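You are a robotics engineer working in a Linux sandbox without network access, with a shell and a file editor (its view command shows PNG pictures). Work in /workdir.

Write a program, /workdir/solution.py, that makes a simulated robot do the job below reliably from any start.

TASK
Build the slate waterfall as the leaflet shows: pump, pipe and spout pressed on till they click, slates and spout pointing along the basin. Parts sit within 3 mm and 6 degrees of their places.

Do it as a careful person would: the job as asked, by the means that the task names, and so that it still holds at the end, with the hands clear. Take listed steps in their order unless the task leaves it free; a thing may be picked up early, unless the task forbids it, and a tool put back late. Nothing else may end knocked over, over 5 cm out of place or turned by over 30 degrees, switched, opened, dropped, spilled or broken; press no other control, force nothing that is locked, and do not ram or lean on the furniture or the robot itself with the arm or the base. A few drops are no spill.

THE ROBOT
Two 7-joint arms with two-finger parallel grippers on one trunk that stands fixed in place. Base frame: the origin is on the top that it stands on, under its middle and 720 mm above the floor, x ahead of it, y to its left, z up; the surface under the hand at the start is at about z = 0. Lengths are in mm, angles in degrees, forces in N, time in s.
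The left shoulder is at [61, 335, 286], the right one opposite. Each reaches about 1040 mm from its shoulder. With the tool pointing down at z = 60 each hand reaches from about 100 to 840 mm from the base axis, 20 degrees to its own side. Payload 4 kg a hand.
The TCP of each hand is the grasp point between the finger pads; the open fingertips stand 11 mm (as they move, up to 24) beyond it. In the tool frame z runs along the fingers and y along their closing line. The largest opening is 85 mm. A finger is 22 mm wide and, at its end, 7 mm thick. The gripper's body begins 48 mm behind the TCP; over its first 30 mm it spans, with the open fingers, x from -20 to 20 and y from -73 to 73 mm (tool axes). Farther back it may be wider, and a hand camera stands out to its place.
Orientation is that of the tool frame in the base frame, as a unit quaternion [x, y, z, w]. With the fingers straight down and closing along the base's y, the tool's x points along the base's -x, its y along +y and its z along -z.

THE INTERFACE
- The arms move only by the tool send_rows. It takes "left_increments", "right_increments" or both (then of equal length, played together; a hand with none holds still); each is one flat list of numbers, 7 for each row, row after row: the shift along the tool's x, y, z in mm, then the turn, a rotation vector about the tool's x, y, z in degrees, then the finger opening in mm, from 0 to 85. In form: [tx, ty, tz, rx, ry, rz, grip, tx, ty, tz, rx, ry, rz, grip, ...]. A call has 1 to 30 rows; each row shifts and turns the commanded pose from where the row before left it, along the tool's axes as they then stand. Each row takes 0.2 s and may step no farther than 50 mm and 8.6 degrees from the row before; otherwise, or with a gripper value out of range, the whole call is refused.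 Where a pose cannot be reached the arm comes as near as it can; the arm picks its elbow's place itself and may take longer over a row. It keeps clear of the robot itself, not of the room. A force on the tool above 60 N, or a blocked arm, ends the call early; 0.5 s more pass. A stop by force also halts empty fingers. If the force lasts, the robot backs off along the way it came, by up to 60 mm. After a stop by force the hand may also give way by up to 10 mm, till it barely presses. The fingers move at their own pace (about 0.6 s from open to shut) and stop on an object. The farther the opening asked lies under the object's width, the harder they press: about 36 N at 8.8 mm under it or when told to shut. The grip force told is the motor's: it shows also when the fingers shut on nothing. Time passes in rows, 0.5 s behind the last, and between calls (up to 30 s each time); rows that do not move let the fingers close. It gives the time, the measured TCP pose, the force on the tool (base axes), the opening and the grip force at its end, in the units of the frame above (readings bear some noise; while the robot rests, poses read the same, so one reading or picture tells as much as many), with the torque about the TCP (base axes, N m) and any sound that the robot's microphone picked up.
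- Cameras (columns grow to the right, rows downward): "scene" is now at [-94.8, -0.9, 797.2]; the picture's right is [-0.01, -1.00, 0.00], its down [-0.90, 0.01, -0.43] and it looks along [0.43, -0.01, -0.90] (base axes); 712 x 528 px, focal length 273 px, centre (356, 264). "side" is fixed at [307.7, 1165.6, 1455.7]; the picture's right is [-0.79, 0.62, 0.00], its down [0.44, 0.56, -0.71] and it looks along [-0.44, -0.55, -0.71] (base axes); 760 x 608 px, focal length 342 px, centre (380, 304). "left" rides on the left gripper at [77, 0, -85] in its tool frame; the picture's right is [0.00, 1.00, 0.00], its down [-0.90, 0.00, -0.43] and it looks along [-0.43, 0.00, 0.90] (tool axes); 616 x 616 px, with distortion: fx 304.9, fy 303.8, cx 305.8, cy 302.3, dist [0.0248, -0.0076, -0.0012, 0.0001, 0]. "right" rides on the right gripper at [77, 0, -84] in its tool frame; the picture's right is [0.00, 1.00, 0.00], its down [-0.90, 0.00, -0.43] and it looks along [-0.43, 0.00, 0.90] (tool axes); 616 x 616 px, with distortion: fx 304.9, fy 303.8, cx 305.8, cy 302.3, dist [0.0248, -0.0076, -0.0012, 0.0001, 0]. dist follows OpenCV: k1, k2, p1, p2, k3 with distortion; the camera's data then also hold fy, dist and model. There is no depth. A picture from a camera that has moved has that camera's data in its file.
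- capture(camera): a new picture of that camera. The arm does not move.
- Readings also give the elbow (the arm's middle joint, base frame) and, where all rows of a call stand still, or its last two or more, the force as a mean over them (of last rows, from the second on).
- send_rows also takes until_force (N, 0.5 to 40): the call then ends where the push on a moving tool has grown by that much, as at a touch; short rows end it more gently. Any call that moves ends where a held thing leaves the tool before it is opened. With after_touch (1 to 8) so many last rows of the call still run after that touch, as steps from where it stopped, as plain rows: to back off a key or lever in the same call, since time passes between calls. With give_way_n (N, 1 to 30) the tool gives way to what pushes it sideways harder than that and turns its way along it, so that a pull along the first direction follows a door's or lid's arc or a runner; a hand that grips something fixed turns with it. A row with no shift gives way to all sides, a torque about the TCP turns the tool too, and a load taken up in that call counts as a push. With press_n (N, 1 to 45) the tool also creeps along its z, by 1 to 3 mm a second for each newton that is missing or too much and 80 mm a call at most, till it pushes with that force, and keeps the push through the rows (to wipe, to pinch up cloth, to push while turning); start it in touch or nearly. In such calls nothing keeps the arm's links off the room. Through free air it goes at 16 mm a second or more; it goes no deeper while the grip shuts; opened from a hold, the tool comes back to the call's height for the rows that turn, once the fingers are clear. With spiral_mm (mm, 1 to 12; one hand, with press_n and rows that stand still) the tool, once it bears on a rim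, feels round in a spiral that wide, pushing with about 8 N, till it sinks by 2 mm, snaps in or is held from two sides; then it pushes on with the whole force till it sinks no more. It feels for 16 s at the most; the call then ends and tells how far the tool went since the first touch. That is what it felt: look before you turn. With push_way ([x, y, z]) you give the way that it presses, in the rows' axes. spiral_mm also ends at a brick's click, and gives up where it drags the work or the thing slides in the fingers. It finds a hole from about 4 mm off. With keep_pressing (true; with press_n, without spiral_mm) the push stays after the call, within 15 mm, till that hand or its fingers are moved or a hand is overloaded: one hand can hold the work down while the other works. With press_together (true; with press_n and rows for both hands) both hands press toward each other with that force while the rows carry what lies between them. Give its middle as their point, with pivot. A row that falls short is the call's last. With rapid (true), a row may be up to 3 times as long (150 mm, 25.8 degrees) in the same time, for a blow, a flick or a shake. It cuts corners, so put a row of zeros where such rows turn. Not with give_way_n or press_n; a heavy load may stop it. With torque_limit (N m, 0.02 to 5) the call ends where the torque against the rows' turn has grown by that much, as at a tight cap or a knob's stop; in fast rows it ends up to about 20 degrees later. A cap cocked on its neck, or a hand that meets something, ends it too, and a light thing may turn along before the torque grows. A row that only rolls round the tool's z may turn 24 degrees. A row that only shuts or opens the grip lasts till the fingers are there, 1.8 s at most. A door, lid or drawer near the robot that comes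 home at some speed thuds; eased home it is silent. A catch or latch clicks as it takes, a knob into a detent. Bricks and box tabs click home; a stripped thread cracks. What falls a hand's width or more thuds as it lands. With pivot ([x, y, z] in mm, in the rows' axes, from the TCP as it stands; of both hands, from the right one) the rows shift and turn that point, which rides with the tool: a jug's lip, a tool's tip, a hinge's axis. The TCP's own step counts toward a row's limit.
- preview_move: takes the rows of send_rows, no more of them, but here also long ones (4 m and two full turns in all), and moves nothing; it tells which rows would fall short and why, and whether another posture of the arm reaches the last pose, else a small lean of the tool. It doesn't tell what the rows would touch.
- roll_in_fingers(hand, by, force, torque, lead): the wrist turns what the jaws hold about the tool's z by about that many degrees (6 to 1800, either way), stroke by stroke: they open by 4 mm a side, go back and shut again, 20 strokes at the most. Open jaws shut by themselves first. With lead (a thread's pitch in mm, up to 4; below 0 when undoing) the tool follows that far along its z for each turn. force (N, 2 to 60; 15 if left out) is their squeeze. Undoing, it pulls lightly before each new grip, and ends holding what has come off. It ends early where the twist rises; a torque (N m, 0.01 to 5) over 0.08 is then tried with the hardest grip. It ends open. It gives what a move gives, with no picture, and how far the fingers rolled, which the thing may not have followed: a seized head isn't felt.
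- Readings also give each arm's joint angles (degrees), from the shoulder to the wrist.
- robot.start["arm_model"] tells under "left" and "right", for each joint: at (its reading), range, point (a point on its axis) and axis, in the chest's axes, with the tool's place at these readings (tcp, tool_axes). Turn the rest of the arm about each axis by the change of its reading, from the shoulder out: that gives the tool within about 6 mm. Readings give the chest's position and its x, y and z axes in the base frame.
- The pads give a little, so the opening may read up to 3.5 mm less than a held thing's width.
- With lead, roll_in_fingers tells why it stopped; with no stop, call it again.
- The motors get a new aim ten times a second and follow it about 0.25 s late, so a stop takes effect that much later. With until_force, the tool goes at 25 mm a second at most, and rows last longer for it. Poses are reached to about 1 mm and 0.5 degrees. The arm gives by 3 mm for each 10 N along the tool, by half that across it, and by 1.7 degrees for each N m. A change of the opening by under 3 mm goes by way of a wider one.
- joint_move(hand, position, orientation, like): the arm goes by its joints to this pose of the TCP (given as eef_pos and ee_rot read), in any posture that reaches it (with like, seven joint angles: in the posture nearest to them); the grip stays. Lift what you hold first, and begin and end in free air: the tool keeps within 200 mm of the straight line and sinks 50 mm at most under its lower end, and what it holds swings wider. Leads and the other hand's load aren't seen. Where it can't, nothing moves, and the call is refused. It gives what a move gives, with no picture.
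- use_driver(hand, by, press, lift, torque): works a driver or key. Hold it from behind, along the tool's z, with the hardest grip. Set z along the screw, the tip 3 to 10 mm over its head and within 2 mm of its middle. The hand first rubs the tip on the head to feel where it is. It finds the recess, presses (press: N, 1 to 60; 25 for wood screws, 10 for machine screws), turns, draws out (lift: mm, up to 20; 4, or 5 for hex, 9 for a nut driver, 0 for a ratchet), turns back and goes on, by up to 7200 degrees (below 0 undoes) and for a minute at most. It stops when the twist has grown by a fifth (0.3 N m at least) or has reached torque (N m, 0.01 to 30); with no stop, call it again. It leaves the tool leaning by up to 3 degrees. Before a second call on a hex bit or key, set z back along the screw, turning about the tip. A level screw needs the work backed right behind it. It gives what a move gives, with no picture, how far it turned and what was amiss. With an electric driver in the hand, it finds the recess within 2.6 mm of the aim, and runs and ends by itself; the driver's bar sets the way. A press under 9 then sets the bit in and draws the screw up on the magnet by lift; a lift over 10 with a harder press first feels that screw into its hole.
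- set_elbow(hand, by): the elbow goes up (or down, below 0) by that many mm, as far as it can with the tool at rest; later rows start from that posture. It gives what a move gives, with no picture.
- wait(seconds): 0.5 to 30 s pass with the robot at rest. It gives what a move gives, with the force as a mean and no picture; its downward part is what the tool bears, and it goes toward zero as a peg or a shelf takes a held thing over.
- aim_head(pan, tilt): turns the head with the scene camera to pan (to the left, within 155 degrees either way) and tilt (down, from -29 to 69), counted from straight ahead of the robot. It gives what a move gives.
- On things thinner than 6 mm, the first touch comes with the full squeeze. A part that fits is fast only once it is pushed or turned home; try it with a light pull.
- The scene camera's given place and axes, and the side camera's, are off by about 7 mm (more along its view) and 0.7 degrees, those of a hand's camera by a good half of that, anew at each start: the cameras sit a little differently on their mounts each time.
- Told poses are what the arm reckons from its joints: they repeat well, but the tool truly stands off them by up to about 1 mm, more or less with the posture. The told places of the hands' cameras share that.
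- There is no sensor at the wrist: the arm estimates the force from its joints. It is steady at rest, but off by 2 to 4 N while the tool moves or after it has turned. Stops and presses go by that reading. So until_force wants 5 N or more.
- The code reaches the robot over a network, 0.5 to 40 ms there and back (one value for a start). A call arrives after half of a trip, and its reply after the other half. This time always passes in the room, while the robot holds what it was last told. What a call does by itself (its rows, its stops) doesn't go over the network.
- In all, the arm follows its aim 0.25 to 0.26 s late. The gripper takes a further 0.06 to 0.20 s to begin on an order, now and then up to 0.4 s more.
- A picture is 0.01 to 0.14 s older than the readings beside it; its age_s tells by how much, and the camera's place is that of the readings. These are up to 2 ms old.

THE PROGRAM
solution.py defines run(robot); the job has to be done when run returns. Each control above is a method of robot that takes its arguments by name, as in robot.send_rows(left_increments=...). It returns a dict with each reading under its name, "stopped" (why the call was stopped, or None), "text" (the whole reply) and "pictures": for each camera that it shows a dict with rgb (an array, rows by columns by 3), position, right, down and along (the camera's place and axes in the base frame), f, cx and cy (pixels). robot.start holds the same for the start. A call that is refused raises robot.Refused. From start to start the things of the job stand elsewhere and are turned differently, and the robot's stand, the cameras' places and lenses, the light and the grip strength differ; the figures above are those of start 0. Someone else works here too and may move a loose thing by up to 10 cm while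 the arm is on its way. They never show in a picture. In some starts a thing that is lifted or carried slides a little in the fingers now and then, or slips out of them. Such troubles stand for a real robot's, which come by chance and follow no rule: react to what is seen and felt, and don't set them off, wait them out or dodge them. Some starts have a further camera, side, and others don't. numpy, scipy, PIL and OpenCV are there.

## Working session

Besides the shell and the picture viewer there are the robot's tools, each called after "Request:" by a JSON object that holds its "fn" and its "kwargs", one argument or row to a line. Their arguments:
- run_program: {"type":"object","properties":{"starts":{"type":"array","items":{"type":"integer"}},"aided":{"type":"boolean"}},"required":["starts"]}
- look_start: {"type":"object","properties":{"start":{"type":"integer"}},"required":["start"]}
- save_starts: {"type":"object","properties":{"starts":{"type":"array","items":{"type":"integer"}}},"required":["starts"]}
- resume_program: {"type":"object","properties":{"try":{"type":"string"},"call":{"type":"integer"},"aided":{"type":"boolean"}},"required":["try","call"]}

Start 0 reads:
time: 0.0
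left_eef_pos: [357.9, 116.6, 366.8]
left_ee_rot: [0.0, 1.0, -0.001, 0.0]
left_force: [0.0, 0.0, 0.0]
left_wrist_torque: [0.0, 0.0, 0.0]
left_width: 85.2
left_finger_force: 0.1
left_joint angles: [12.7, 8.8, -27.1, 87.0, 4.0, 85.2, 140.2]
left_elbow: [120.8, 321.9, 702.0]
right_eef_pos: [313.9, -207.3, 273.0]
right_ee_rot: [0.0, 1.0, 0.0, 0.0]
right_force: [0.0, 0.0, 0.0]
right_wrist_torque: [0.0, 0.0, 0.0]
right_width: 85.2
right_finger_force: 0.1
right_joint angles: [25.6, -1.0, 0.2, 114.2, 0.0, 66.7, 154.5]
right_elbow: [56.1, -338.0, 707.0]
chest position: [0.1, 0.1, 285.8]
chest axes: [[1.0, 0.0, 0.0], [0.0, 1.0, 0.0], [0.0, 0.0, 1.0]]
head pan, tilt: [-0.8, 64.2]
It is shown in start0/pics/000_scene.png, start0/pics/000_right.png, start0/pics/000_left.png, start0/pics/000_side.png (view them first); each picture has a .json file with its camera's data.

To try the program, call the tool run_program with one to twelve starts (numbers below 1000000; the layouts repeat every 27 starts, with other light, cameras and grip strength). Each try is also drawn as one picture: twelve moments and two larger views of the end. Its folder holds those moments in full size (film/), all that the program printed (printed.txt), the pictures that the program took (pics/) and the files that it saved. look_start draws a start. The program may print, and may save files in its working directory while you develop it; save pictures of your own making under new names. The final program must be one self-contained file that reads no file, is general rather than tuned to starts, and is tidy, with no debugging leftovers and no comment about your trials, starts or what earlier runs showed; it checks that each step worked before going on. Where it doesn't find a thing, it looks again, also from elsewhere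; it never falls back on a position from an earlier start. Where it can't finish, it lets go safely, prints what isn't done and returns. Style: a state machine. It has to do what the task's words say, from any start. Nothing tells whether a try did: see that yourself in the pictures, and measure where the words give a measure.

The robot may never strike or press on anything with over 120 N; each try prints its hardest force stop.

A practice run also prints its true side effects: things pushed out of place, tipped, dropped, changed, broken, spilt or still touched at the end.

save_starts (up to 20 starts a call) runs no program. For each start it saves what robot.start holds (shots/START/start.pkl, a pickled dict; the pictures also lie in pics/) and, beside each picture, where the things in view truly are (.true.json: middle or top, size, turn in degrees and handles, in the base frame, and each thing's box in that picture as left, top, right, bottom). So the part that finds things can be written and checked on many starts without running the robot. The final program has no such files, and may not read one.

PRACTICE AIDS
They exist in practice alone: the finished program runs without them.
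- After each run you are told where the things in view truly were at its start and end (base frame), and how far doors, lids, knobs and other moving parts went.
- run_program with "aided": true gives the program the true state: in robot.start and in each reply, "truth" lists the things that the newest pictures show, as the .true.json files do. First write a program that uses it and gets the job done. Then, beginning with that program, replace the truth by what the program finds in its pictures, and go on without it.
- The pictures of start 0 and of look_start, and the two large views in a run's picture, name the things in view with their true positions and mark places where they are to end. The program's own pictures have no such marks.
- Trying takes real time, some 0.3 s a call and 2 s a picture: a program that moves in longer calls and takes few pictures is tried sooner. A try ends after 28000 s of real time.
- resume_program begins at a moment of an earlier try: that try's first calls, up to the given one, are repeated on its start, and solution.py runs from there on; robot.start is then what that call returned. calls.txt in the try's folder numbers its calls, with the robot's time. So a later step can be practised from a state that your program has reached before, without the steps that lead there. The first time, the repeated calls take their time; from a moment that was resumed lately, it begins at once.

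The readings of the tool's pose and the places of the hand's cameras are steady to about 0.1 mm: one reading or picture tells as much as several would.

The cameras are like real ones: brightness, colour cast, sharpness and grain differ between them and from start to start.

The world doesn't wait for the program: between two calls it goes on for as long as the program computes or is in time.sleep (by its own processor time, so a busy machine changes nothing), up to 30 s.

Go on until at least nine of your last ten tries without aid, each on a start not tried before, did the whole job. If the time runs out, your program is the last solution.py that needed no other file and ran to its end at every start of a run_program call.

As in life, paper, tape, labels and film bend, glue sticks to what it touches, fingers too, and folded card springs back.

```bash
cd /workdir; ls -laR . | head -50; cat start0/pics/*.json; nproc; free -g
```

```text
.:
total 16
drwxr-xr-x  4 agent agent 4096 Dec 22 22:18 .
drwxr-xr-x 22 root  root  4096 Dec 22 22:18 ..
drwxr-xr-x  2 agent agent 4096 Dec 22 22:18 pics
drwxr-xr-x  3 agent agent 4096 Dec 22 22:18 start0

./pics:
total 8
drwxr-xr-x 2 agent agent 4096 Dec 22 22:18 .
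drwxr-xr-x 4 agent agent 4096 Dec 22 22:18 ..

./start0:
total 12
drwxr-xr-x 3 agent agent 4096 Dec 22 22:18 .
drwxr-xr-x 4 agent agent 4096 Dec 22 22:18 ..
drwxr-xr-x 2 agent agent 4096 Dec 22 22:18 pics

./start0/pics:
total 2432
drwxr-xr-x 2 agent agent   4096 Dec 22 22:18 .
drwxr-xr-x 3 agent agent   4096 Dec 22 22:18 ..
-rw-r--r-- 1 agent agent    273 Jan  1  1970 000_left.json
-rw-r--r-- 1 agent agent 491364 Jan  1  1970 000_left.png
-rw-r--r-- 1 agent agent    271 Jan  1  1970 000_right.json
-rw-r--r-- 1 agent agent 562374 Jan  1  1970 000_right.png
-rw-r--r-- 1 agent agent    194 Jan  1  1970 000_scene.json
-rw-r--r-- 1 agent agent 514610 Jan  1  1970 000_scene.png
-rw-r--r-- 1 agent agent    194 Jan  1  1970 000_side.json
-rw-r--r-- 1 agent agent 890312 Jan  1  1970 000_side.png
{"position": [280.9, 117.2, 451.7], "right": [-0.0003, 1.0, -0.0003], "down": [0.9027, 0.0004, 0.4304], "along": [0.4304, -0.0001, -0.9027], "f": 304.9, "cx": 305.8, "cy": 302.3, "fy": 303.8, "dist": [0.0248, -0.0076, -0.0012, 0.0001, 0], "model": "radial", "age_s": 0.088}{"position": [237.1, -206.5, 357.0], "right": [0.0001, 1.0, 0.001], "down": [0.9025, -0.0005, 0.4306], "along": [0.4306, 0.0008, -0.9025], "f": 304.9, "cx": 305.8, "cy": 302.3, "fy": 303.8, "dist": [0.0248, -0.0076, -0.0012, 0.0001, 0], "model": "radial", "age_s": 0.069}{"position": [-94.8, -0.9, 797.2], "right": [-0.0137, -0.9999, 0.0], "down": [-0.9006, 0.0123, -0.4345], "along": [0.4344, -0.006, -0.9007], "f": 273.2, "cx": 356.0, "cy": 264.0, "age_s": 0.088}{"position": [307.7, 1165.6, 1455.7], "right": [-0.7861, 0.618, 0.0], "down": [0.438, 0.5571, -0.7055], "along": [-0.4361, -0.5547, -0.7087], "f": 341.5, "cx": 380.0, "cy": 304.0, "age_s": 0.09}2
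               total        used        free      shared  buff/cache   available
Mem:               3           0           3           0           0           3
Swap:              0           0           0
```

View /workdir/start0/pics/000_scene.png

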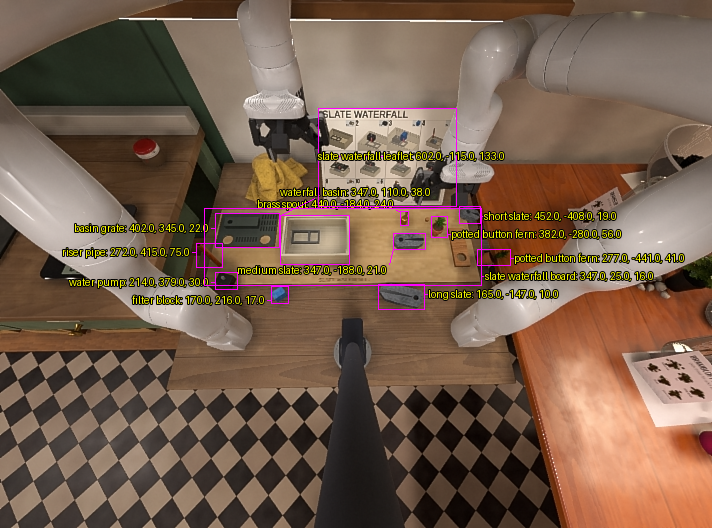

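View /workdir/start0/pics/000_right.png

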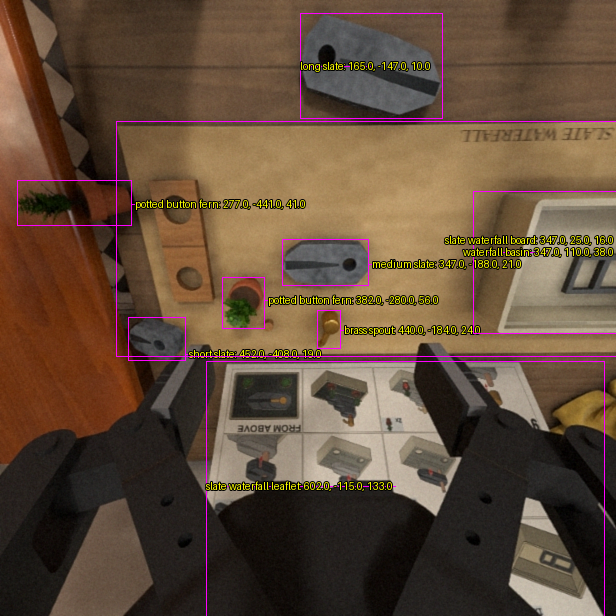

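View /workdir/start0/pics/000_left.png

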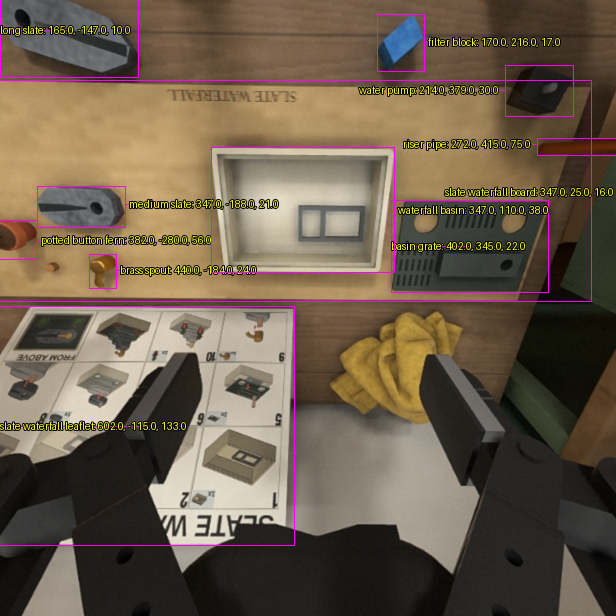

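View /workdir/start0/pics/000_side.png

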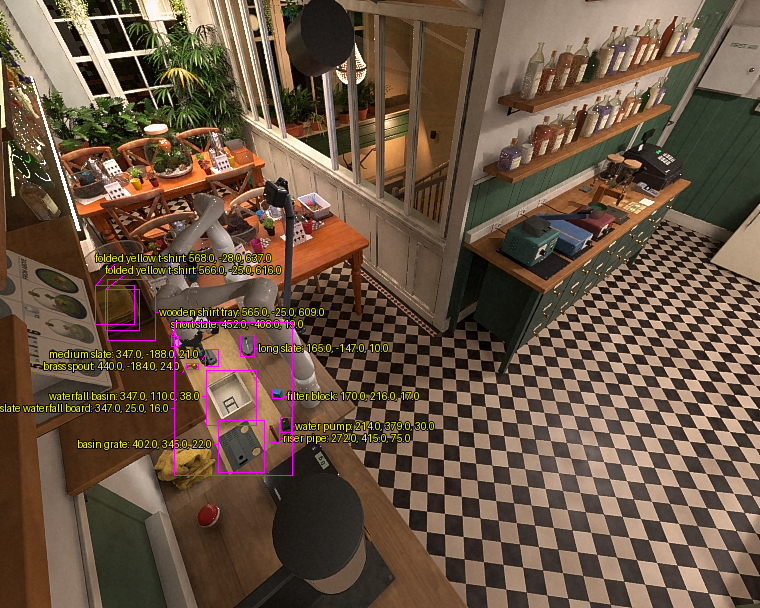

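Request:
{"fn": "save_starts", "kwargs": {
  "starts": [0,1,2,3,4,5,6,7,8,9,10,11,12,13]
}}

```text
shots/0: start.pkl, pics/000_scene.true.json, pics/000_right.true.json, pics/000_left.true.json, pics/000_side.true.json
shots/1: start.pkl, pics/000_scene.true.json, pics/000_right.true.json, pics/000_left.true.json, pics/000_side.true.json
shots/2: start.pkl, pics/000_scene.true.json, pics/000_right.true.json, pics/000_left.true.json, pics/000_side.true.json
shots/3: start.pkl, pics/000_scene.true.json, pics/000_right.true.json, pics/000_left.true.json, pics/000_side.true.json
shots/4: start.pkl, pics/000_scene.true.json, pics/000_right.true.json, pics/000_left.true.json, pics/000_side.true.json
shots/5: start.pkl, pics/000_scene.true.json, pics/000_right.true.json, pics/000_left.true.json, pics/000_side.true.json
shots/6: start.pkl, pics/000_scene.true.json, pics/000_right.true.json, pics/000_left.true.json, pics/000_side.true.json
shots/7: start.pkl, pics/000_scene.true.json, pics/000_right.true.json, pics/000_left.true.json, pics/000_side.true.json
shots/8: start.pkl, pics/000_scene.true.json, pics/000_right.true.json, pics/000_left.true.json, pics/000_side.true.json
shots/9: start.pkl, pics/000_scene.true.json, pics/000_right.true.json, pics/000_left.true.json, pics/000_side.true.json
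shots/10: start.pkl, pics/000_scene.true.json, pics/000_right.true.json, pics/000_left.true.json, pics/000_side.true.json
shots/11: start.pkl, pics/000_scene.true.json, pics/000_right.true.json, pics/000_left.true.json, pics/000_side.true.json
shots/12: start.pkl, pics/000_scene.true.json, pics/000_right.true.json, pics/000_left.true.json, pics/000_side.true.json
shots/13: start.pkl, pics/000_scene.true.json, pics/000_right.true.json, pics/000_left.true.json, pics/000_side.true.json
```

Request:
{"fn": "save_starts", "kwargs": {
  "starts": [14,15,16,17,18,19,20,21,22,23,24,25,26]
}}

```text
shots/14: start.pkl, pics/000_scene.true.json, pics/000_right.true.json, pics/000_left.true.json, pics/000_side.true.json
shots/15: start.pkl, pics/000_scene.true.json, pics/000_right.true.json, pics/000_left.true.json, pics/000_side.true.json
shots/16: start.pkl, pics/000_scene.true.json, pics/000_right.true.json, pics/000_left.true.json, pics/000_side.true.json
shots/17: start.pkl, pics/000_scene.true.json, pics/000_right.true.json, pics/000_left.true.json, pics/000_side.true.json
shots/18: start.pkl, pics/000_scene.true.json, pics/000_right.true.json, pics/000_left.true.json, pics/000_side.true.json
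shots/19: start.pkl, pics/000_scene.true.json, pics/000_right.true.json, pics/000_left.true.json, pics/000_side.true.json
shots/20: start.pkl, pics/000_scene.true.json, pics/000_right.true.json, pics/000_left.true.json, pics/000_side.true.json
shots/21: start.pkl, pics/000_scene.true.json, pics/000_right.true.json, pics/000_left.true.json, pics/000_side.true.json
shots/22: start.pkl, pics/000_scene.true.json, pics/000_right.true.json, pics/000_left.true.json, pics/000_side.true.json
shots/23: start.pkl, pics/000_scene.true.json, pics/000_right.true.json, pics/000_left.true.json, pics/000_side.true.json
shots/24: start.pkl, pics/000_scene.true.json, pics/000_right.true.json, pics/000_left.true.json, pics/000_side.true.json
shots/25: start.pkl, pics/000_scene.true.json, pics/000_right.true.json, pics/000_left.true.json, pics/000_side.true.json
shots/26: start.pkl, pics/000_scene.true.json, pics/000_right.true.json, pics/000_left.true.json, pics/000_side.true.json
```

```bash
cd /workdir; ls shots/0 shots/0/pics; cat shots/0/pics/000_scene.true.json; echo; cat shots/0/pics/000_side.true.json; python3 -c "
import pickle
s=pickle.load(open('shots/0/start.pkl','rb'))
for k,v in s.items():
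    if k=='pictures':
        for c,p in v.items(): print(c,{a:(b if a!='rgb' else b.shape) for a,b in p.items()})
    else: print(k,repr(v))
"; python3 -V; pip list 2>/dev/null
```

```text
shots/0:
pics
start.pkl

shots/0/pics:
000_left.json
000_left.png
000_left.true.json
000_right.json
000_right.png
000_right.true.json
000_scene.json
000_scene.png
000_scene.true.json
000_side.json
000_side.png
000_side.true.json
{"time_s": 0.0, "things": [{"name": "filter block", "centre": [170.0, 216.0, 17.0], "size": [24.0, 36.0, 34.0], "yaw": 37.0, "tilt": 0, "foot_top_z": [0.0, 34.0], "box": [271, 286, 288, 303]}, {"name": "basin grate", "centre": [402.0, 345.0, 22.0], "size": [192.0, 132.0, 23.0], "yaw": -90.0, "tilt": 0, "foot_top_z": [10.0, 33.0], "box": [215, 213, 279, 247]}, {"name": "long slate", "centre": [165.0, -147.0, 10.0], "size": [135.0, 56.0, 20.0], "yaw": 76.0, "tilt": 0, "foot_top_z": [0.0, 20.0], "box": [378, 284, 424, 309]}, {"name": "medium slate", "centre": [347.0, -188.0, 21.0], "size": [101.0, 50.0, 22.0], "yaw": -90.0, "tilt": 0, "foot_top_z": [10.0, 32.0], "box": [393, 233, 425, 249]}, {"name": "short slate", "centre": [452.0, -408.0, 19.0], "size": [69.0, 44.0, 22.0], "yaw": -100.0, "tilt": 14, "foot_top_z": [-1.0, 39.0], "box": [459, 206, 480, 223]}, {"name": "potted button fern", "centre": [382.0, -280.0, 56.0], "size": [39.0, 39.0, 92.0], "yaw": 154.0, "tilt": 0, "foot_top_z": [10.0, 102.0], "box": [431, 216, 447, 237]}, {"name": "potted button fern", "centre": [277.0, -441.0, 41.0], "size": [39.0, 39.0, 92.0], "yaw": -25.0, "tilt": 45, "foot_top_z": [-10.0, 93.0], "box": [477, 249, 510, 265]}, {"name": "water pump", "centre": [214.0, 379.0, 30.0], "size": [46.0, 34.0, 40.0], "yaw": -105.0, "tilt": 0, "foot_top_z": [10.0, 51.0], "box": [215, 272, 237,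 289]}, {"name": "riser pipe", "centre": [272.0, 415.0, 75.0], "size": [14.0, 14.0, 129.0], "yaw": -90.0, "tilt": 0, "foot_top_z": [10.0, 139.0], "box": [196, 243, 222, 267]}, {"name": "brass spout", "centre": [440.0, -184.0, 24.0], "size": [50.0, 22.0, 28.0], "yaw": -21.0, "tilt": 0, "foot_top_z": [10.0, 38.0], "box": [400, 211, 408, 225]}, {"name": "waterfall basin", "centre": [347.0, 110.0, 38.0], "size": [206.0, 146.0, 56.0], "yaw": -90.0, "tilt": 0, "foot_top_z": [10.0, 66.0], "box": [280, 215, 349, 264]}, {"name": "wooden shirt tray", "centre": [565.0, -25.0, 609.0], "size": [250.0, 290.0, 18.0], "yaw": -90.0, "tilt": 0, "foot_top_z": [600.0, 618.0]}, {"name": "slate waterfall board", "centre": [347.0, 25.0, 16.0], "size": [850.0, 280.0, 32.0], "yaw": -90.0, "tilt": 0, "foot_top_z": [0.0, 32.0], "box": [204, 208, 481, 285]}, {"name": "slate waterfall leaflet", "centre": [602.0, -115.0, 133.0], "size": [420.0, 193.0, 265.0], "yaw": -90.0, "tilt": 0, "foot_top_z": [0.0, 265.0], "box": [318, 108, 456, 206]}, {"name": "folded yellow t-shirt", "centre": [566.0, -25.0, 616.0], "size": [189.0, 229.0, 21.0], "yaw": -91.0, "tilt": 0, "foot_top_z": [604.0, 628.0]}, {"name": "folded yellow t-shirt", "centre": [568.0, -28.0, 637.0], "size": [189.0, 229.0, 21.0], "yaw": -89.0, "tilt": 0, "foot_top_z": [627.0, 648.0]}]}
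{"time_s": 0.0, "things": [{"name": "filter block", "centre": [170.0, 216.0, 17.0], "size": [24.0, 36.0, 34.0], "yaw": 37.0, "tilt": 0, "foot_top_z": [0.0, 34.0], "box": [272, 389, 283, 398]}, {"name": "basin grate", "centre": [402.0, 345.0, 22.0], "size": [192.0, 132.0, 23.0], "yaw": -90.0, "tilt": 0, "foot_top_z": [10.0, 33.0], "box": [218, 420, 264, 472]}, {"name": "long slate", "centre": [165.0, -147.0, 10.0], "size": [135.0, 56.0, 20.0], "yaw": 76.0, "tilt": 0, "foot_top_z": [0.0, 20.0], "box": [240, 335, 254, 356]}, {"name": "medium slate", "centre": [347.0, -188.0, 21.0], "size": [101.0, 50.0, 22.0], "yaw": -90.0, "tilt": 0, "foot_top_z": [10.0, 32.0], "box": [205, 349, 218, 366]}, {"name": "short slate", "centre": [452.0, -408.0, 19.0], "size": [69.0, 44.0, 22.0], "yaw": -100.0, "tilt": 14, "foot_top_z": [-1.0, 39.0], "box": [171, 336, 178, 346]}, {"name": "potted button fern", "centre": [382.0, -280.0, 56.0], "size": [39.0, 39.0, 92.0], "yaw": 154.0, "tilt": 0, "foot_top_z": [10.0, 102.0]}, {"name": "potted button fern", "centre": [277.0, -441.0, 41.0], "size": [39.0, 39.0, 92.0], "yaw": -25.0, "tilt": 45, "foot_top_z": [-10.0, 93.0]}, {"name": "water pump", "centre": [214.0, 379.0, 30.0], "size": [46.0, 34.0, 40.0], "yaw": -105.0, "tilt": 0, "foot_top_z": [10.0, 51.0], "box": [280, 417, 291, 432]}, {"name": "riser pipe", "centre": [272.0, 415.0, 75.0], "size": [14.0, 14.0, 129.0], "yaw": -90.0, "tilt": 0, "foot_top_z": [10.0, 139.0], "box": [269, 425, 279, 442]}, {"name": "brass spout", "centre": [440.0, -184.0, 24.0], "size": [50.0, 22.0, 28.0], "yaw": -21.0, "tilt": 0, "foot_top_z": [10.0, 38.0], "box": [186, 363, 198, 369]}, {"name": "waterfall basin", "centre": [347.0, 110.0, 38.0], "size": [206.0, 146.0, 56.0], "yaw": -90.0, "tilt": 0, "foot_top_z": [10.0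, 66.0], "box": [206, 370, 256, 425]}, {"name": "wooden shirt tray", "centre": [565.0, -25.0, 609.0], "size": [250.0, 290.0, 18.0], "yaw": -90.0, "tilt": 0, "foot_top_z": [600.0, 618.0], "box": [107, 279, 155, 340]}, {"name": "slate waterfall board", "centre": [347.0, 25.0, 16.0], "size": [850.0, 280.0, 32.0], "yaw": -90.0, "tilt": 0, "foot_top_z": [0.0, 32.0], "box": [174, 322, 292, 475]}, {"name": "slate waterfall leaflet", "centre": [602.0, -115.0, 133.0], "size": [420.0, 193.0, 265.0], "yaw": -90.0, "tilt": 0, "foot_top_z": [0.0, 265.0]}, {"name": "folded yellow t-shirt", "centre": [566.0, -25.0, 616.0], "size": [189.0, 229.0, 21.0], "yaw": -91.0, "tilt": 0, "foot_top_z": [604.0, 628.0], "box": [105, 289, 139, 330]}, {"name": "folded yellow t-shirt", "centre": [568.0, -28.0, 637.0], "size": [189.0, 229.0, 21.0], "yaw": -89.0, "tilt": 0, "foot_top_z": [627.0, 648.0], "box": [95, 285, 134, 324]}]}stopped None
text 'time: 0.0\nleft_eef_pos: [357.9, 116.6, 366.8]\nleft_ee_rot: [0.0, 1.0, -0.001, 0.0]\nleft_force: [0.0, 0.0, 0.0]\nleft_wrist_torque: [0.0, 0.0, 0.0]\nleft_width: 85.2\nleft_finger_force: 0.1\nleft_joint angles: [12.7, 8.8, -27.1, 87.0, 4.0, 85.2, 140.2]\nleft_elbow: [120.8, 321.9, 702.0]\nright_eef_pos: [313.9, -207.3, 273.0]\nright_ee_rot: [0.0, 1.0, 0.0, 0.0]\nright_force: [0.0, 0.0, 0.0]\nright_wrist_torque: [0.0, 0.0, 0.0]\nright_width: 85.2\nright_finger_force: 0.1\nright_joint angles: [25.6, -1.0, 0.2, 114.2, 0.0, 66.7, 154.5]\nright_elbow: [56.1, -338.0, 707.0]\nchest position: [0.1, 0.1, 285.8]\nchest axes: [[1.0, 0.0, 0.0], [0.0, 1.0, 0.0], [0.0, 0.0, 1.0]]\nhead pan, tilt: [-0.8, 64.2]'
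time 0.0
left_eef_pos [357.9, 116.6, 366.8]
left_ee_rot [0.0, 1.0, -0.001, 0.0]
left_force [0.0, 0.0, 0.0]
left_wrist_torque [0.0, 0.0, 0.0]
left_width 85.2
left_finger_force 0.1
left_joint angles [12.7, 8.8, -27.1, 87.0, 4.0, 85.2, 140.2]
left_elbow [120.8, 321.9, 702.0]
right_eef_pos [313.9, -207.3, 273.0]
right_ee_rot [0.0, 1.0, 0.0, 0.0]
right_force [0.0, 0.0, 0.0]
right_wrist_torque [0.0, 0.0, 0.0]
right_width 85.2
right_finger_force 0.1
right_joint angles [25.6, -1.0, 0.2, 114.2, 0.0, 66.7, 154.5]
right_elbow [56.1, -338.0, 707.0]
chest position [0.1, 0.1, 285.8]
chest axes [[1.0, 0.0, 0.0], [0.0, 1.0, 0.0], [0.0, 0.0, 1.0]]
head pan, tilt [-0.8, 64.2]
scene {'position': array([-94.8,  -0.9, 797.2]), 'right': array([-0.0137, -0.9999,  0.    ]), 'down': array([-0.9006,  0.0123, -0.4345]), 'along': array([ 0.4344, -0.006 , -0.9007]), 'f': 273.2, 'cx': 356.0, 'cy': 264.0, 'age_s': 0.088, 'rgb': (528, 712, 3)}
right {'position': array([ 237.1, -206.5,  357. ]), 'right': array([1.e-04, 1.e+00, 1.e-03]), 'down': array([ 9.025e-01, -5.000e-04,  4.306e-01]), 'along': array([ 4.306e-01,  8.000e-04, -9.025e-01]), 'f': 304.9, 'cx': 305.8, 'cy': 302.3, 'fy': 303.8, 'dist': array([ 0.0248, -0.0076, -0.0012,  0.0001,  0.    ]), 'model': 'radial', 'age_s': 0.069, 'rgb': (616, 616, 3)}
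left {'position': array([280.9, 117.2, 451.7]), 'right': array([-3.e-04,  1.e+00, -3.e-04]), 'down': array([9.027e-01, 4.000e-04, 4.304e-01]), 'along': array([ 4.304e-01, -1.000e-04, -9.027e-01]), 'f': 304.9, 'cx': 305.8, 'cy': 302.3, 'fy': 303.8, 'dist': array([ 0.0248, -0.0076, -0.0012,  0.0001,  0.    ]), 'model': 'radial', 'age_s': 0.088, 'rgb': (616, 616, 3)}
side {'position': array([ 307.7, 1165.6, 1455.7]), 'right': array([-0.7861,  0.618 ,  0.    ]), 'down': array([ 0.438 ,  0.5571, -0.7055]), 'along': array([-0.4361, -0.5547, -0.7087]), 'f': 341.5, 'cx': 380.0, 'cy': 304.0, 'age_s': 0.09, 'rgb': (608, 760, 3)}
arm_model {'left': {'at': [12.67, 8.8, -27.07, 86.96, 3.97, 85.16, 140.15], 'range': [[-175.0, 175.0], [-126.0, 126.0], [-175.0, 175.0], [2.0, 145.0], [-175.0, 175.0], [-117.0, 117.0], [-175.0, 175.0]], 'point': [[60.0, 330.0, -128.3], [61.2, 335.2, 0.0], [94.0, 334.4, 207.9], [121.3, 322.4, 416.3], [276.9, 184.6, 399.3], [357.9, 116.9, 390.5], [357.8, 116.6, 223.0]], 'axis': [[0.0, 0.0, -1.0], [0.2193, 0.9757, 0.0], [0.1493, -0.0335, 0.9882], [0.6341, 0.7701, -0.0696], [0.7656, -0.6379, -0.0835], [0.6401, 0.7683, -0.0007], [0.0002, -0.0011, -1.0]], 'slides': [False, False, False, False, False, False, False], 'tcp': [357.8, 116.4, 81.0], 'tool_axes': [[-1.0, -0.0008, -0.0002], [-0.0008, 1.0, -0.0011], [0.0002, -0.0011, -1.0]]}, 'right': {'at': [25.65, -0.98, 0.17, 114.21, -0.01, 66.73, 154.53], 'range': [[-175.0, 175.0], [-126.0, 126.0], [-175.0, 175.0], [2.0, 145.0], [-175.0, 175.0], [-117.0, 117.0], [-175.0, 175.0]], 'point': [[60.0, -330.0, -128.3], [62.3, -334.8, 0.0], [61.9, -342.1, 210.4], [55.9, -337.9, 420.7], [226.0, -249.8, 338.5], [313.8, -207.8, 296.7], [313.8, -207.5, 129.2]], 'axis': [[0.0, 0.0, 1.0], [-0.4328, 0.9015, 0.0], [0.0153, 0.0074,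 -0.9999], [-0.4302, 0.9027, 0.0], [-0.8295, -0.3953, 0.3946], [-0.4301, 0.9028, 0.0002], [-0.0005, -0.0005, 1.0]], 'slides': [False, False, False, False, False, False, False], 'tcp': [313.9, -207.5, -12.8], 'tool_axes': [[-1.0, -0.0002, -0.0005], [-0.0002, 1.0, 0.0005], [0.0005, 0.0005, -1.0]]}}
Python 3.13.15
```

```bash
cd /workdir; python3 -c "
import numpy, scipy, cv2, PIL; print(numpy.__version__, scipy.__version__, cv2.__version__, PIL.__version__)
import importlib
for m in ['torch','sklearn','matplotlib','numba','skimage','jax','mujoco']:
    try: importlib.import_module(m); print(m,'ok')
    except Exception as e: print(m,'no')
"; which gcc g++ cc clang; cat > dump.py <<'E'
import json,pickle,sys
for s in range(27):
    st=pickle.load(open(f'shots/{s}/start.pkl','rb'))
    print('==',s,st['left_eef_pos'],st['right_eef_pos'],list(st['pictures']),st['head pan, tilt'], st['chest position'])
    if s not in map(int,sys.argv[1:]): continue
    for t in json.load(open(f'shots/{s}/pics/000_scene.true.json'))['things']:
        if 'shirt' in t['name'] and 'tray' not in t['name']: continue
        print('  ',t['name'],[int(x) for x in t['centre']],[int(x) for x in t['size']],t['yaw'],t['tilt'],t['foot_top_z'],{k:v for k,v in t.items() if k not in('name','centre','size','yaw','tilt','foot_top_z','box')} or '')
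E
python3 dump.py 1 2 3 4 5
```

```text
2.3.5 1.16.1 4.12.0 12.3.0
torch no
sklearn no
matplotlib no
numba no
skimage no
jax no
mujoco ok
== 0 [357.9, 116.6, 366.8] [313.9, -207.3, 273.0] ['scene', 'right', 'left', 'side'] [-0.8, 64.2] [0.1, 0.1, 285.8]
== 1 [333.7, 173.8, 368.7] [340.1, -160.9, 369.1] ['scene', 'right', 'left', 'side'] [-1.3, 62.0] [-0.1, -0.0, 285.7]
   filter block [248, 327, 27] [24, 36, 34] -56.0 0 [10.0, 44.0] 
   basin grate [402, 345, 22] [192, 132, 23] -90.0 0 [10.0, 33.0] 
   long slate [263, -205, 20] [135, 56, 20] -90.0 0 [10.0, 30.0] 
   medium slate [188, -369, 18] [101, 50, 22] 165.0 9 [-1.0, 37.0] 
   short slate [437, -388, 21] [69, 44, 22] 83.0 0 [10.0, 32.0] 
   potted button fern [170, -127, 46] [39, 39, 92] 176.0 0 [0.0, 92.0] 
   potted button fern [165, -225, 46] [39, 39, 92] 51.0 0 [0.0, 92.0] 
   water pump [177, 314, 20] [46, 34, 40] -164.0 0 [0.0, 41.0] 
   riser pipe [272, 415, 75] [14, 14, 129] -90.0 0 [10.0, 139.0] 
   brass spout [343, -260, 24] [50, 22, 28] 164.0 0 [10.0, 38.0] 
   waterfall basin [347, 110, 38] [206, 146, 56] -90.0 0 [10.0, 66.0] 
   wooden shirt tray [565, -25, 609] [250, 290, 18] -90.0 0 [600.0, 618.0] 
   slate waterfall leaflet [602, -115, 133] [420, 193, 265] -90.0 0 [0.0, 265.0] 
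   slate waterfall board [347, 25, 16] [850, 280, 32] -90.0 0 [0.0, 32.0] 
== 2 [344.7, 151.0, 368.8] [325.8, -188.4, 346.3] ['scene', 'right', 'left', 'side'] [0.5, 62.5] [-0.2, 0.2, 285.8]
   filter block [177, 172, 17] [24, 36, 34] -1.0 0 [0.0, 34.0] 
   basin grate [402, 345, 22] [192, 132, 23] -90.0 0 [10.0, 33.0] 
   long slate [263, -205, 20] [135, 56, 20] -90.0 0 [10.0, 30.0] 
   medium slate [347, -188, 21] [101, 50, 22] -90.0 0 [10.0, 32.0] 
   short slate [449, -189, 21] [69, 44, 22] -31.0 0 [10.0, 32.0] 
   potted button fern [182, -216, 46] [39, 39, 92] 174.0 0 [0.0, 92.0] 
   potted button fern [399, -419, 46] [39, 39, 92] -167.0 0 [0.0, 92.0] 
   water pump [187, 357, 26] [46, 34, 40] 140.0 13 [0.0, 52.0] 
   riser pipe [272, 415, 75] [14, 14, 129] -90.0 0 [10.0, 139.0] 
   brass spout [463, -67, 24] [50, 22, 28] -67.0 0 [10.0, 38.0] 
   waterfall basin [347, 110, 38] [206, 146, 56] -90.0 0 [10.0, 66.0] 
   wooden shirt tray [565, -25, 609] [250, 290, 18] -90.0 0 [600.0, 618.0] 
   slate waterfall leaflet [602, -115, 133] [420, 193, 265] -90.0 0 [0.0, 265.0] 
   slate waterfall board [347, 25, 16] [850, 280, 32] -90.0 0 [0.0, 32.0] 
== 3 [304.0, 222.0, 271.8] [364.1, -93.0, 369.2] ['scene', 'right', 'left', 'side'] [7.4, 60.5] [0.1, -0.1, 285.9]
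   filter block [209, 419, 27] [24, 36, 34] -54.0 0 [10.0, 44.0] 
   basin grate [402, 345, 22] [192, 132, 23] -90.0 0 [10.0, 33.0] 
   long slate [263, -205, 20] [135, 56, 20] -90.0 0 [10.0, 30.0] 
   medium slate [347, -188, 21] [101, 50, 22] -90.0 0 [10.0, 32.0] 
   short slate [430, -203, 21] [69, 44, 22] 62.0 0 [10.0, 32.0] 
   potted button fern [340, -287, 56] [39, 39, 92] -102.0 0 [10.0, 102.0] 
   potted button fern [429, -76, 56] [39, 39, 92] -101.0 0 [10.0, 102.0] 
   water pump [179, 308, 25] [46, 34, 40] -16.0 14 [0.0, 50.0] 
   riser pipe [272, 415, 75] [14, 14, 129] -90.0 0 [10.0, 139.0] 
   brass spout [385, -427, 14] [50, 22, 28] 9.0 0 [0.0, 28.0] 
   waterfall basin [347, 110, 38] [206, 146, 56] -90.0 0 [10.0, 66.0] 
   wooden shirt tray [565, -25, 609] [250, 290, 18] -90.0 0 [600.0, 618.0] 
   slate waterfall board [347, 25, 16] [850, 280, 32] -90.0 0 [0.0, 32.0] 
   slate waterfall leaflet [601, -117, 133] [420, 193, 265] -91.0 0 [0.0, 265.0] 
== 4 [348.5, 139.9, 346.0] [366.8, -84.2, 335.8] ['scene', 'right', 'left', 'side'] [0.5, 67.1] [-0.1, 0.0, 285.7]
   filter block [208, 385, 27] [24, 36, 34] -4.0 0 [10.0, 44.0] 
   basin grate [402, 345, 22] [192, 132, 23] -90.0 0 [10.0, 33.0] 
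   long slate [177, -64, 10] [135, 56, 20] -85.0 0 [0.0, 20.0] 
   medium slate [347, -188, 21] [101, 50, 22] -90.0 0 [10.0, 32.0] 
   short slate [399, -410, 19] [69, 44, 22] 146.0 16 [-2.0, 40.0] 
   potted button fern [374, -278, 56] [39, 39, 92] -117.0 0 [10.0, 102.0] 
   potted button fern [208, -309, 56] [39, 39, 92] 82.0 0 [10.0, 102.0] 
   water pump [173, 104, 20] [46, 34, 40] 154.0 0 [0.0, 41.0] 
   riser pipe [272, 415, 75] [14, 14, 129] -90.0 0 [10.0, 139.0] 
   brass spout [456, -4, 24] [50, 22, 28] -101.0 0 [10.0, 38.0] 
   waterfall basin [347, 110, 38] [206, 146, 56] -90.0 0 [10.0, 66.0] 
   wooden shirt tray [565, -25, 609] [250, 290, 18] -90.0 0 [600.0, 618.0] 
   slate waterfall leaflet [602, -115, 133] [420, 193, 265] -90.0 0 [0.0, 265.0] 
   slate waterfall board [347, 25, 16] [850, 280, 32] -90.0 0 [0.0, 32.0] 
== 5 [350.4, 136.4, 369.1] [346.5, -145.9, 369.1] ['scene', 'right', 'left', 'side'] [-10.3, 68.8] [0.1, 0.1, 285.9]
   filter block [460, 175, 27] [24, 36, 34] 156.0 0 [10.0, 44.0] 
   basin grate [402, 345, 22] [192, 132, 23] -90.0 0 [10.0, 33.0] 
   long slate [263, -205, 20] [135, 56, 20] -90.0 0 [10.0, 30.0] 
   medium slate [165, -134, 11] [101, 50, 22] -76.0 0 [0.0, 22.0] 
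   short slate [412, -159, 21] [69, 44, 22] -81.0 0 [10.0, 32.0] 
   potted button fern [262, -417, 46] [39, 39, 92] 114.0 0 [0.0, 92.0] 
   potted button fern [434, -374, 56] [39, 39, 92] -85.0 0 [10.0, 102.0] 
   water pump [163, 276, 20] [46, 34, 40] -70.0 0 [0.0, 41.0] 
   riser pipe [272, 415, 75] [14, 14, 129] -90.0 0 [10.0, 139.0] 
   brass spout [462, -314, 24] [50, 22, 28] 20.0 0 [10.0, 38.0] 
   waterfall basin [347, 110, 38] [206, 146, 56] -90.0 0 [10.0, 66.0] 
   wooden shirt tray [565, -25, 609] [250, 290, 18] -90.0 0 [600.0, 618.0] 
   slate waterfall leaflet [602, -115, 133] [420, 193, 265] -90.0 0 [0.0, 265.0] 
   slate waterfall board [347, 25, 16] [850, 280, 32] -90.0 0 [0.0, 32.0] 
== 6 [328.8, 182.9, 260.0] [372.4, -51.7, 239.2] ['scene', 'right', 'left', 'side'] [-0.3, 60.5] [0.0, -0.1, 285.8]
== 7 [359.5, 112.1, 345.0] [320.8, -196.3, 339.5] ['scene', 'right', 'left', 'side'] [-0.8, 62.9] [-0.0, 0.1, 285.8]
== 8 [354.2, 125.8, 369.0] [334.3, -174.2, 369.2] ['scene', 'right', 'left', 'side'] [7.5, 65.0] [-0.0, 0.1, 285.7]
== 9 [366.3, 84.5, 325.2] [304.5, -220.4, 277.0] ['scene', 'right', 'left', 'side'] [2.0, 60.5] [-0.2, -0.3, 285.9]
== 10 [320.0, 197.1, 369.1] [373.8, -335.5, 181.5] ['scene', 'right', 'left', 'side'] [6.0, 64.7] [-0.0, -0.0, 285.9]
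== 11 [348.7, 141.6, 369.1] [352.1, -133.3, 370.0] ['scene', 'right', 'left', 'side'] [-5.1, 61.8] [0.0, -0.2, 285.8]
== 12 [372.9, -49.5, 253.4] [317.8, -332.6, 258.5] ['scene', 'right', 'left', 'side'] [-36.8, 58.8] [0.3, -0.1, 285.7]
== 13 [319.2, 198.4, 349.4] [368.2, -77.1, 356.9] ['scene', 'right', 'left', 'side'] [-0.3, 62.1] [-0.2, -0.1, 285.8]
== 14 [365.8, 87.8, 369.2] [316.3, -204.0, 272.4] ['scene', 'right', 'left', 'side'] [2.2, 63.5] [-0.1, -0.0, 285.8]
== 15 [322.9, 192.5, 317.0] [365.8, -84.7, 369.4] ['scene', 'right', 'left', 'side'] [0.6, 61.9] [-0.1, 0.1, 285.8]
== 16 [320.5, 329.7, 265.8] [505.7, -495.5, 239.4] ['scene', 'right', 'left', 'side'] [0.8, 61.0] [-0.1, -0.2, 285.7]
== 17 [325.6, 188.2, 293.6] [454.3, -593.9, 239.1] ['scene', 'right', 'left', 'side'] [-3.2, 68.8] [0.1, 0.0, 285.9]
== 18 [324.2, 190.6, 319.9] [350.9, -135.9, 369.5] ['scene', 'right', 'left', 'side'] [3.0, 68.8] [-0.0, -0.0, 285.7]
== 19 [342.8, 154.6, 369.2] [366.1, -86.7, 369.6] ['scene', 'right', 'left', 'side'] [2.2, 61.4] [-0.1, 0.2, 285.9]
== 20 [356.9, 289.5, 335.6] [366.7, -84.3, 369.0] ['scene', 'right', 'left', 'side'] [0.7, 61.4] [-0.1, 0.0, 285.9]
== 21 [352.0, 132.3, 368.6] [331.3, -178.0, 369.2] ['scene', 'right', 'left', 'side'] [5.9, 68.8] [0.1, -0.0, 285.9]
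== 22 [539.9, -64.6, 305.1] [288.6, -358.2, 308.8] ['scene', 'right', 'left', 'side'] [-22.1, 50.8] [-0.1, 0.2, 285.7]
== 23 [327.2, 185.7, 310.1] [498.8, -335.7, 181.2] ['scene', 'right', 'left', 'side'] [5.2, 64.6] [0.1, -0.1, 286.0]
== 24 [319.6, 197.8, 343.6] [372.5, -55.3, 239.3] ['scene', 'right', 'left', 'side'] [4.4, 63.4] [0.1, -0.0, 285.9]
== 25 [347.8, 143.6, 366.6] [360.5, -109.3, 369.6] ['scene', 'right', 'left', 'side'] [9.6, 62.3] [0.0, -0.1, 285.6]
== 26 [311.6, 211.1, 268.4] [351.2, -134.3, 369.4] ['scene', 'right', 'left', 'side'] [0.6, 62.1] [-0.1, 0.0, 285.8]which: no gcc in (/usr/local/sbin:/usr/local/bin:/usr/sbin:/usr/bin:/sbin:/bin)
which: no g++ in (/usr/local/sbin:/usr/local/bin:/usr/sbin:/usr/bin:/sbin:/bin)
which: no cc in (/usr/local/sbin:/usr/local/bin:/usr/sbin:/usr/bin:/sbin:/bin)
which: no clang in (/usr/local/sbin:/usr/local/bin:/usr/sbin:/usr/bin:/sbin:/bin)
```

```bash
cd /workdir; python3 -c "
from PIL import Image, ImageDraw
import numpy as np
for k in range(3):
    W=Image.new('RGB',(3*640,3*420))
    for i in range(9):
        s=k*9+i
        im=Image.open(f'shots/{s}/pics/000_scene.png').crop((160,90,544,342)).resize((640,420),Image.LANCZOS)
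        ImageDraw.Draw(im).text((5,5),str(s),fill=(255,255,0))
        W.paste(im,((i%3)*640,(i//3)*420))
    W.save(f'/tmp/sc{k}.png')
"
```

```text
(no output)
```

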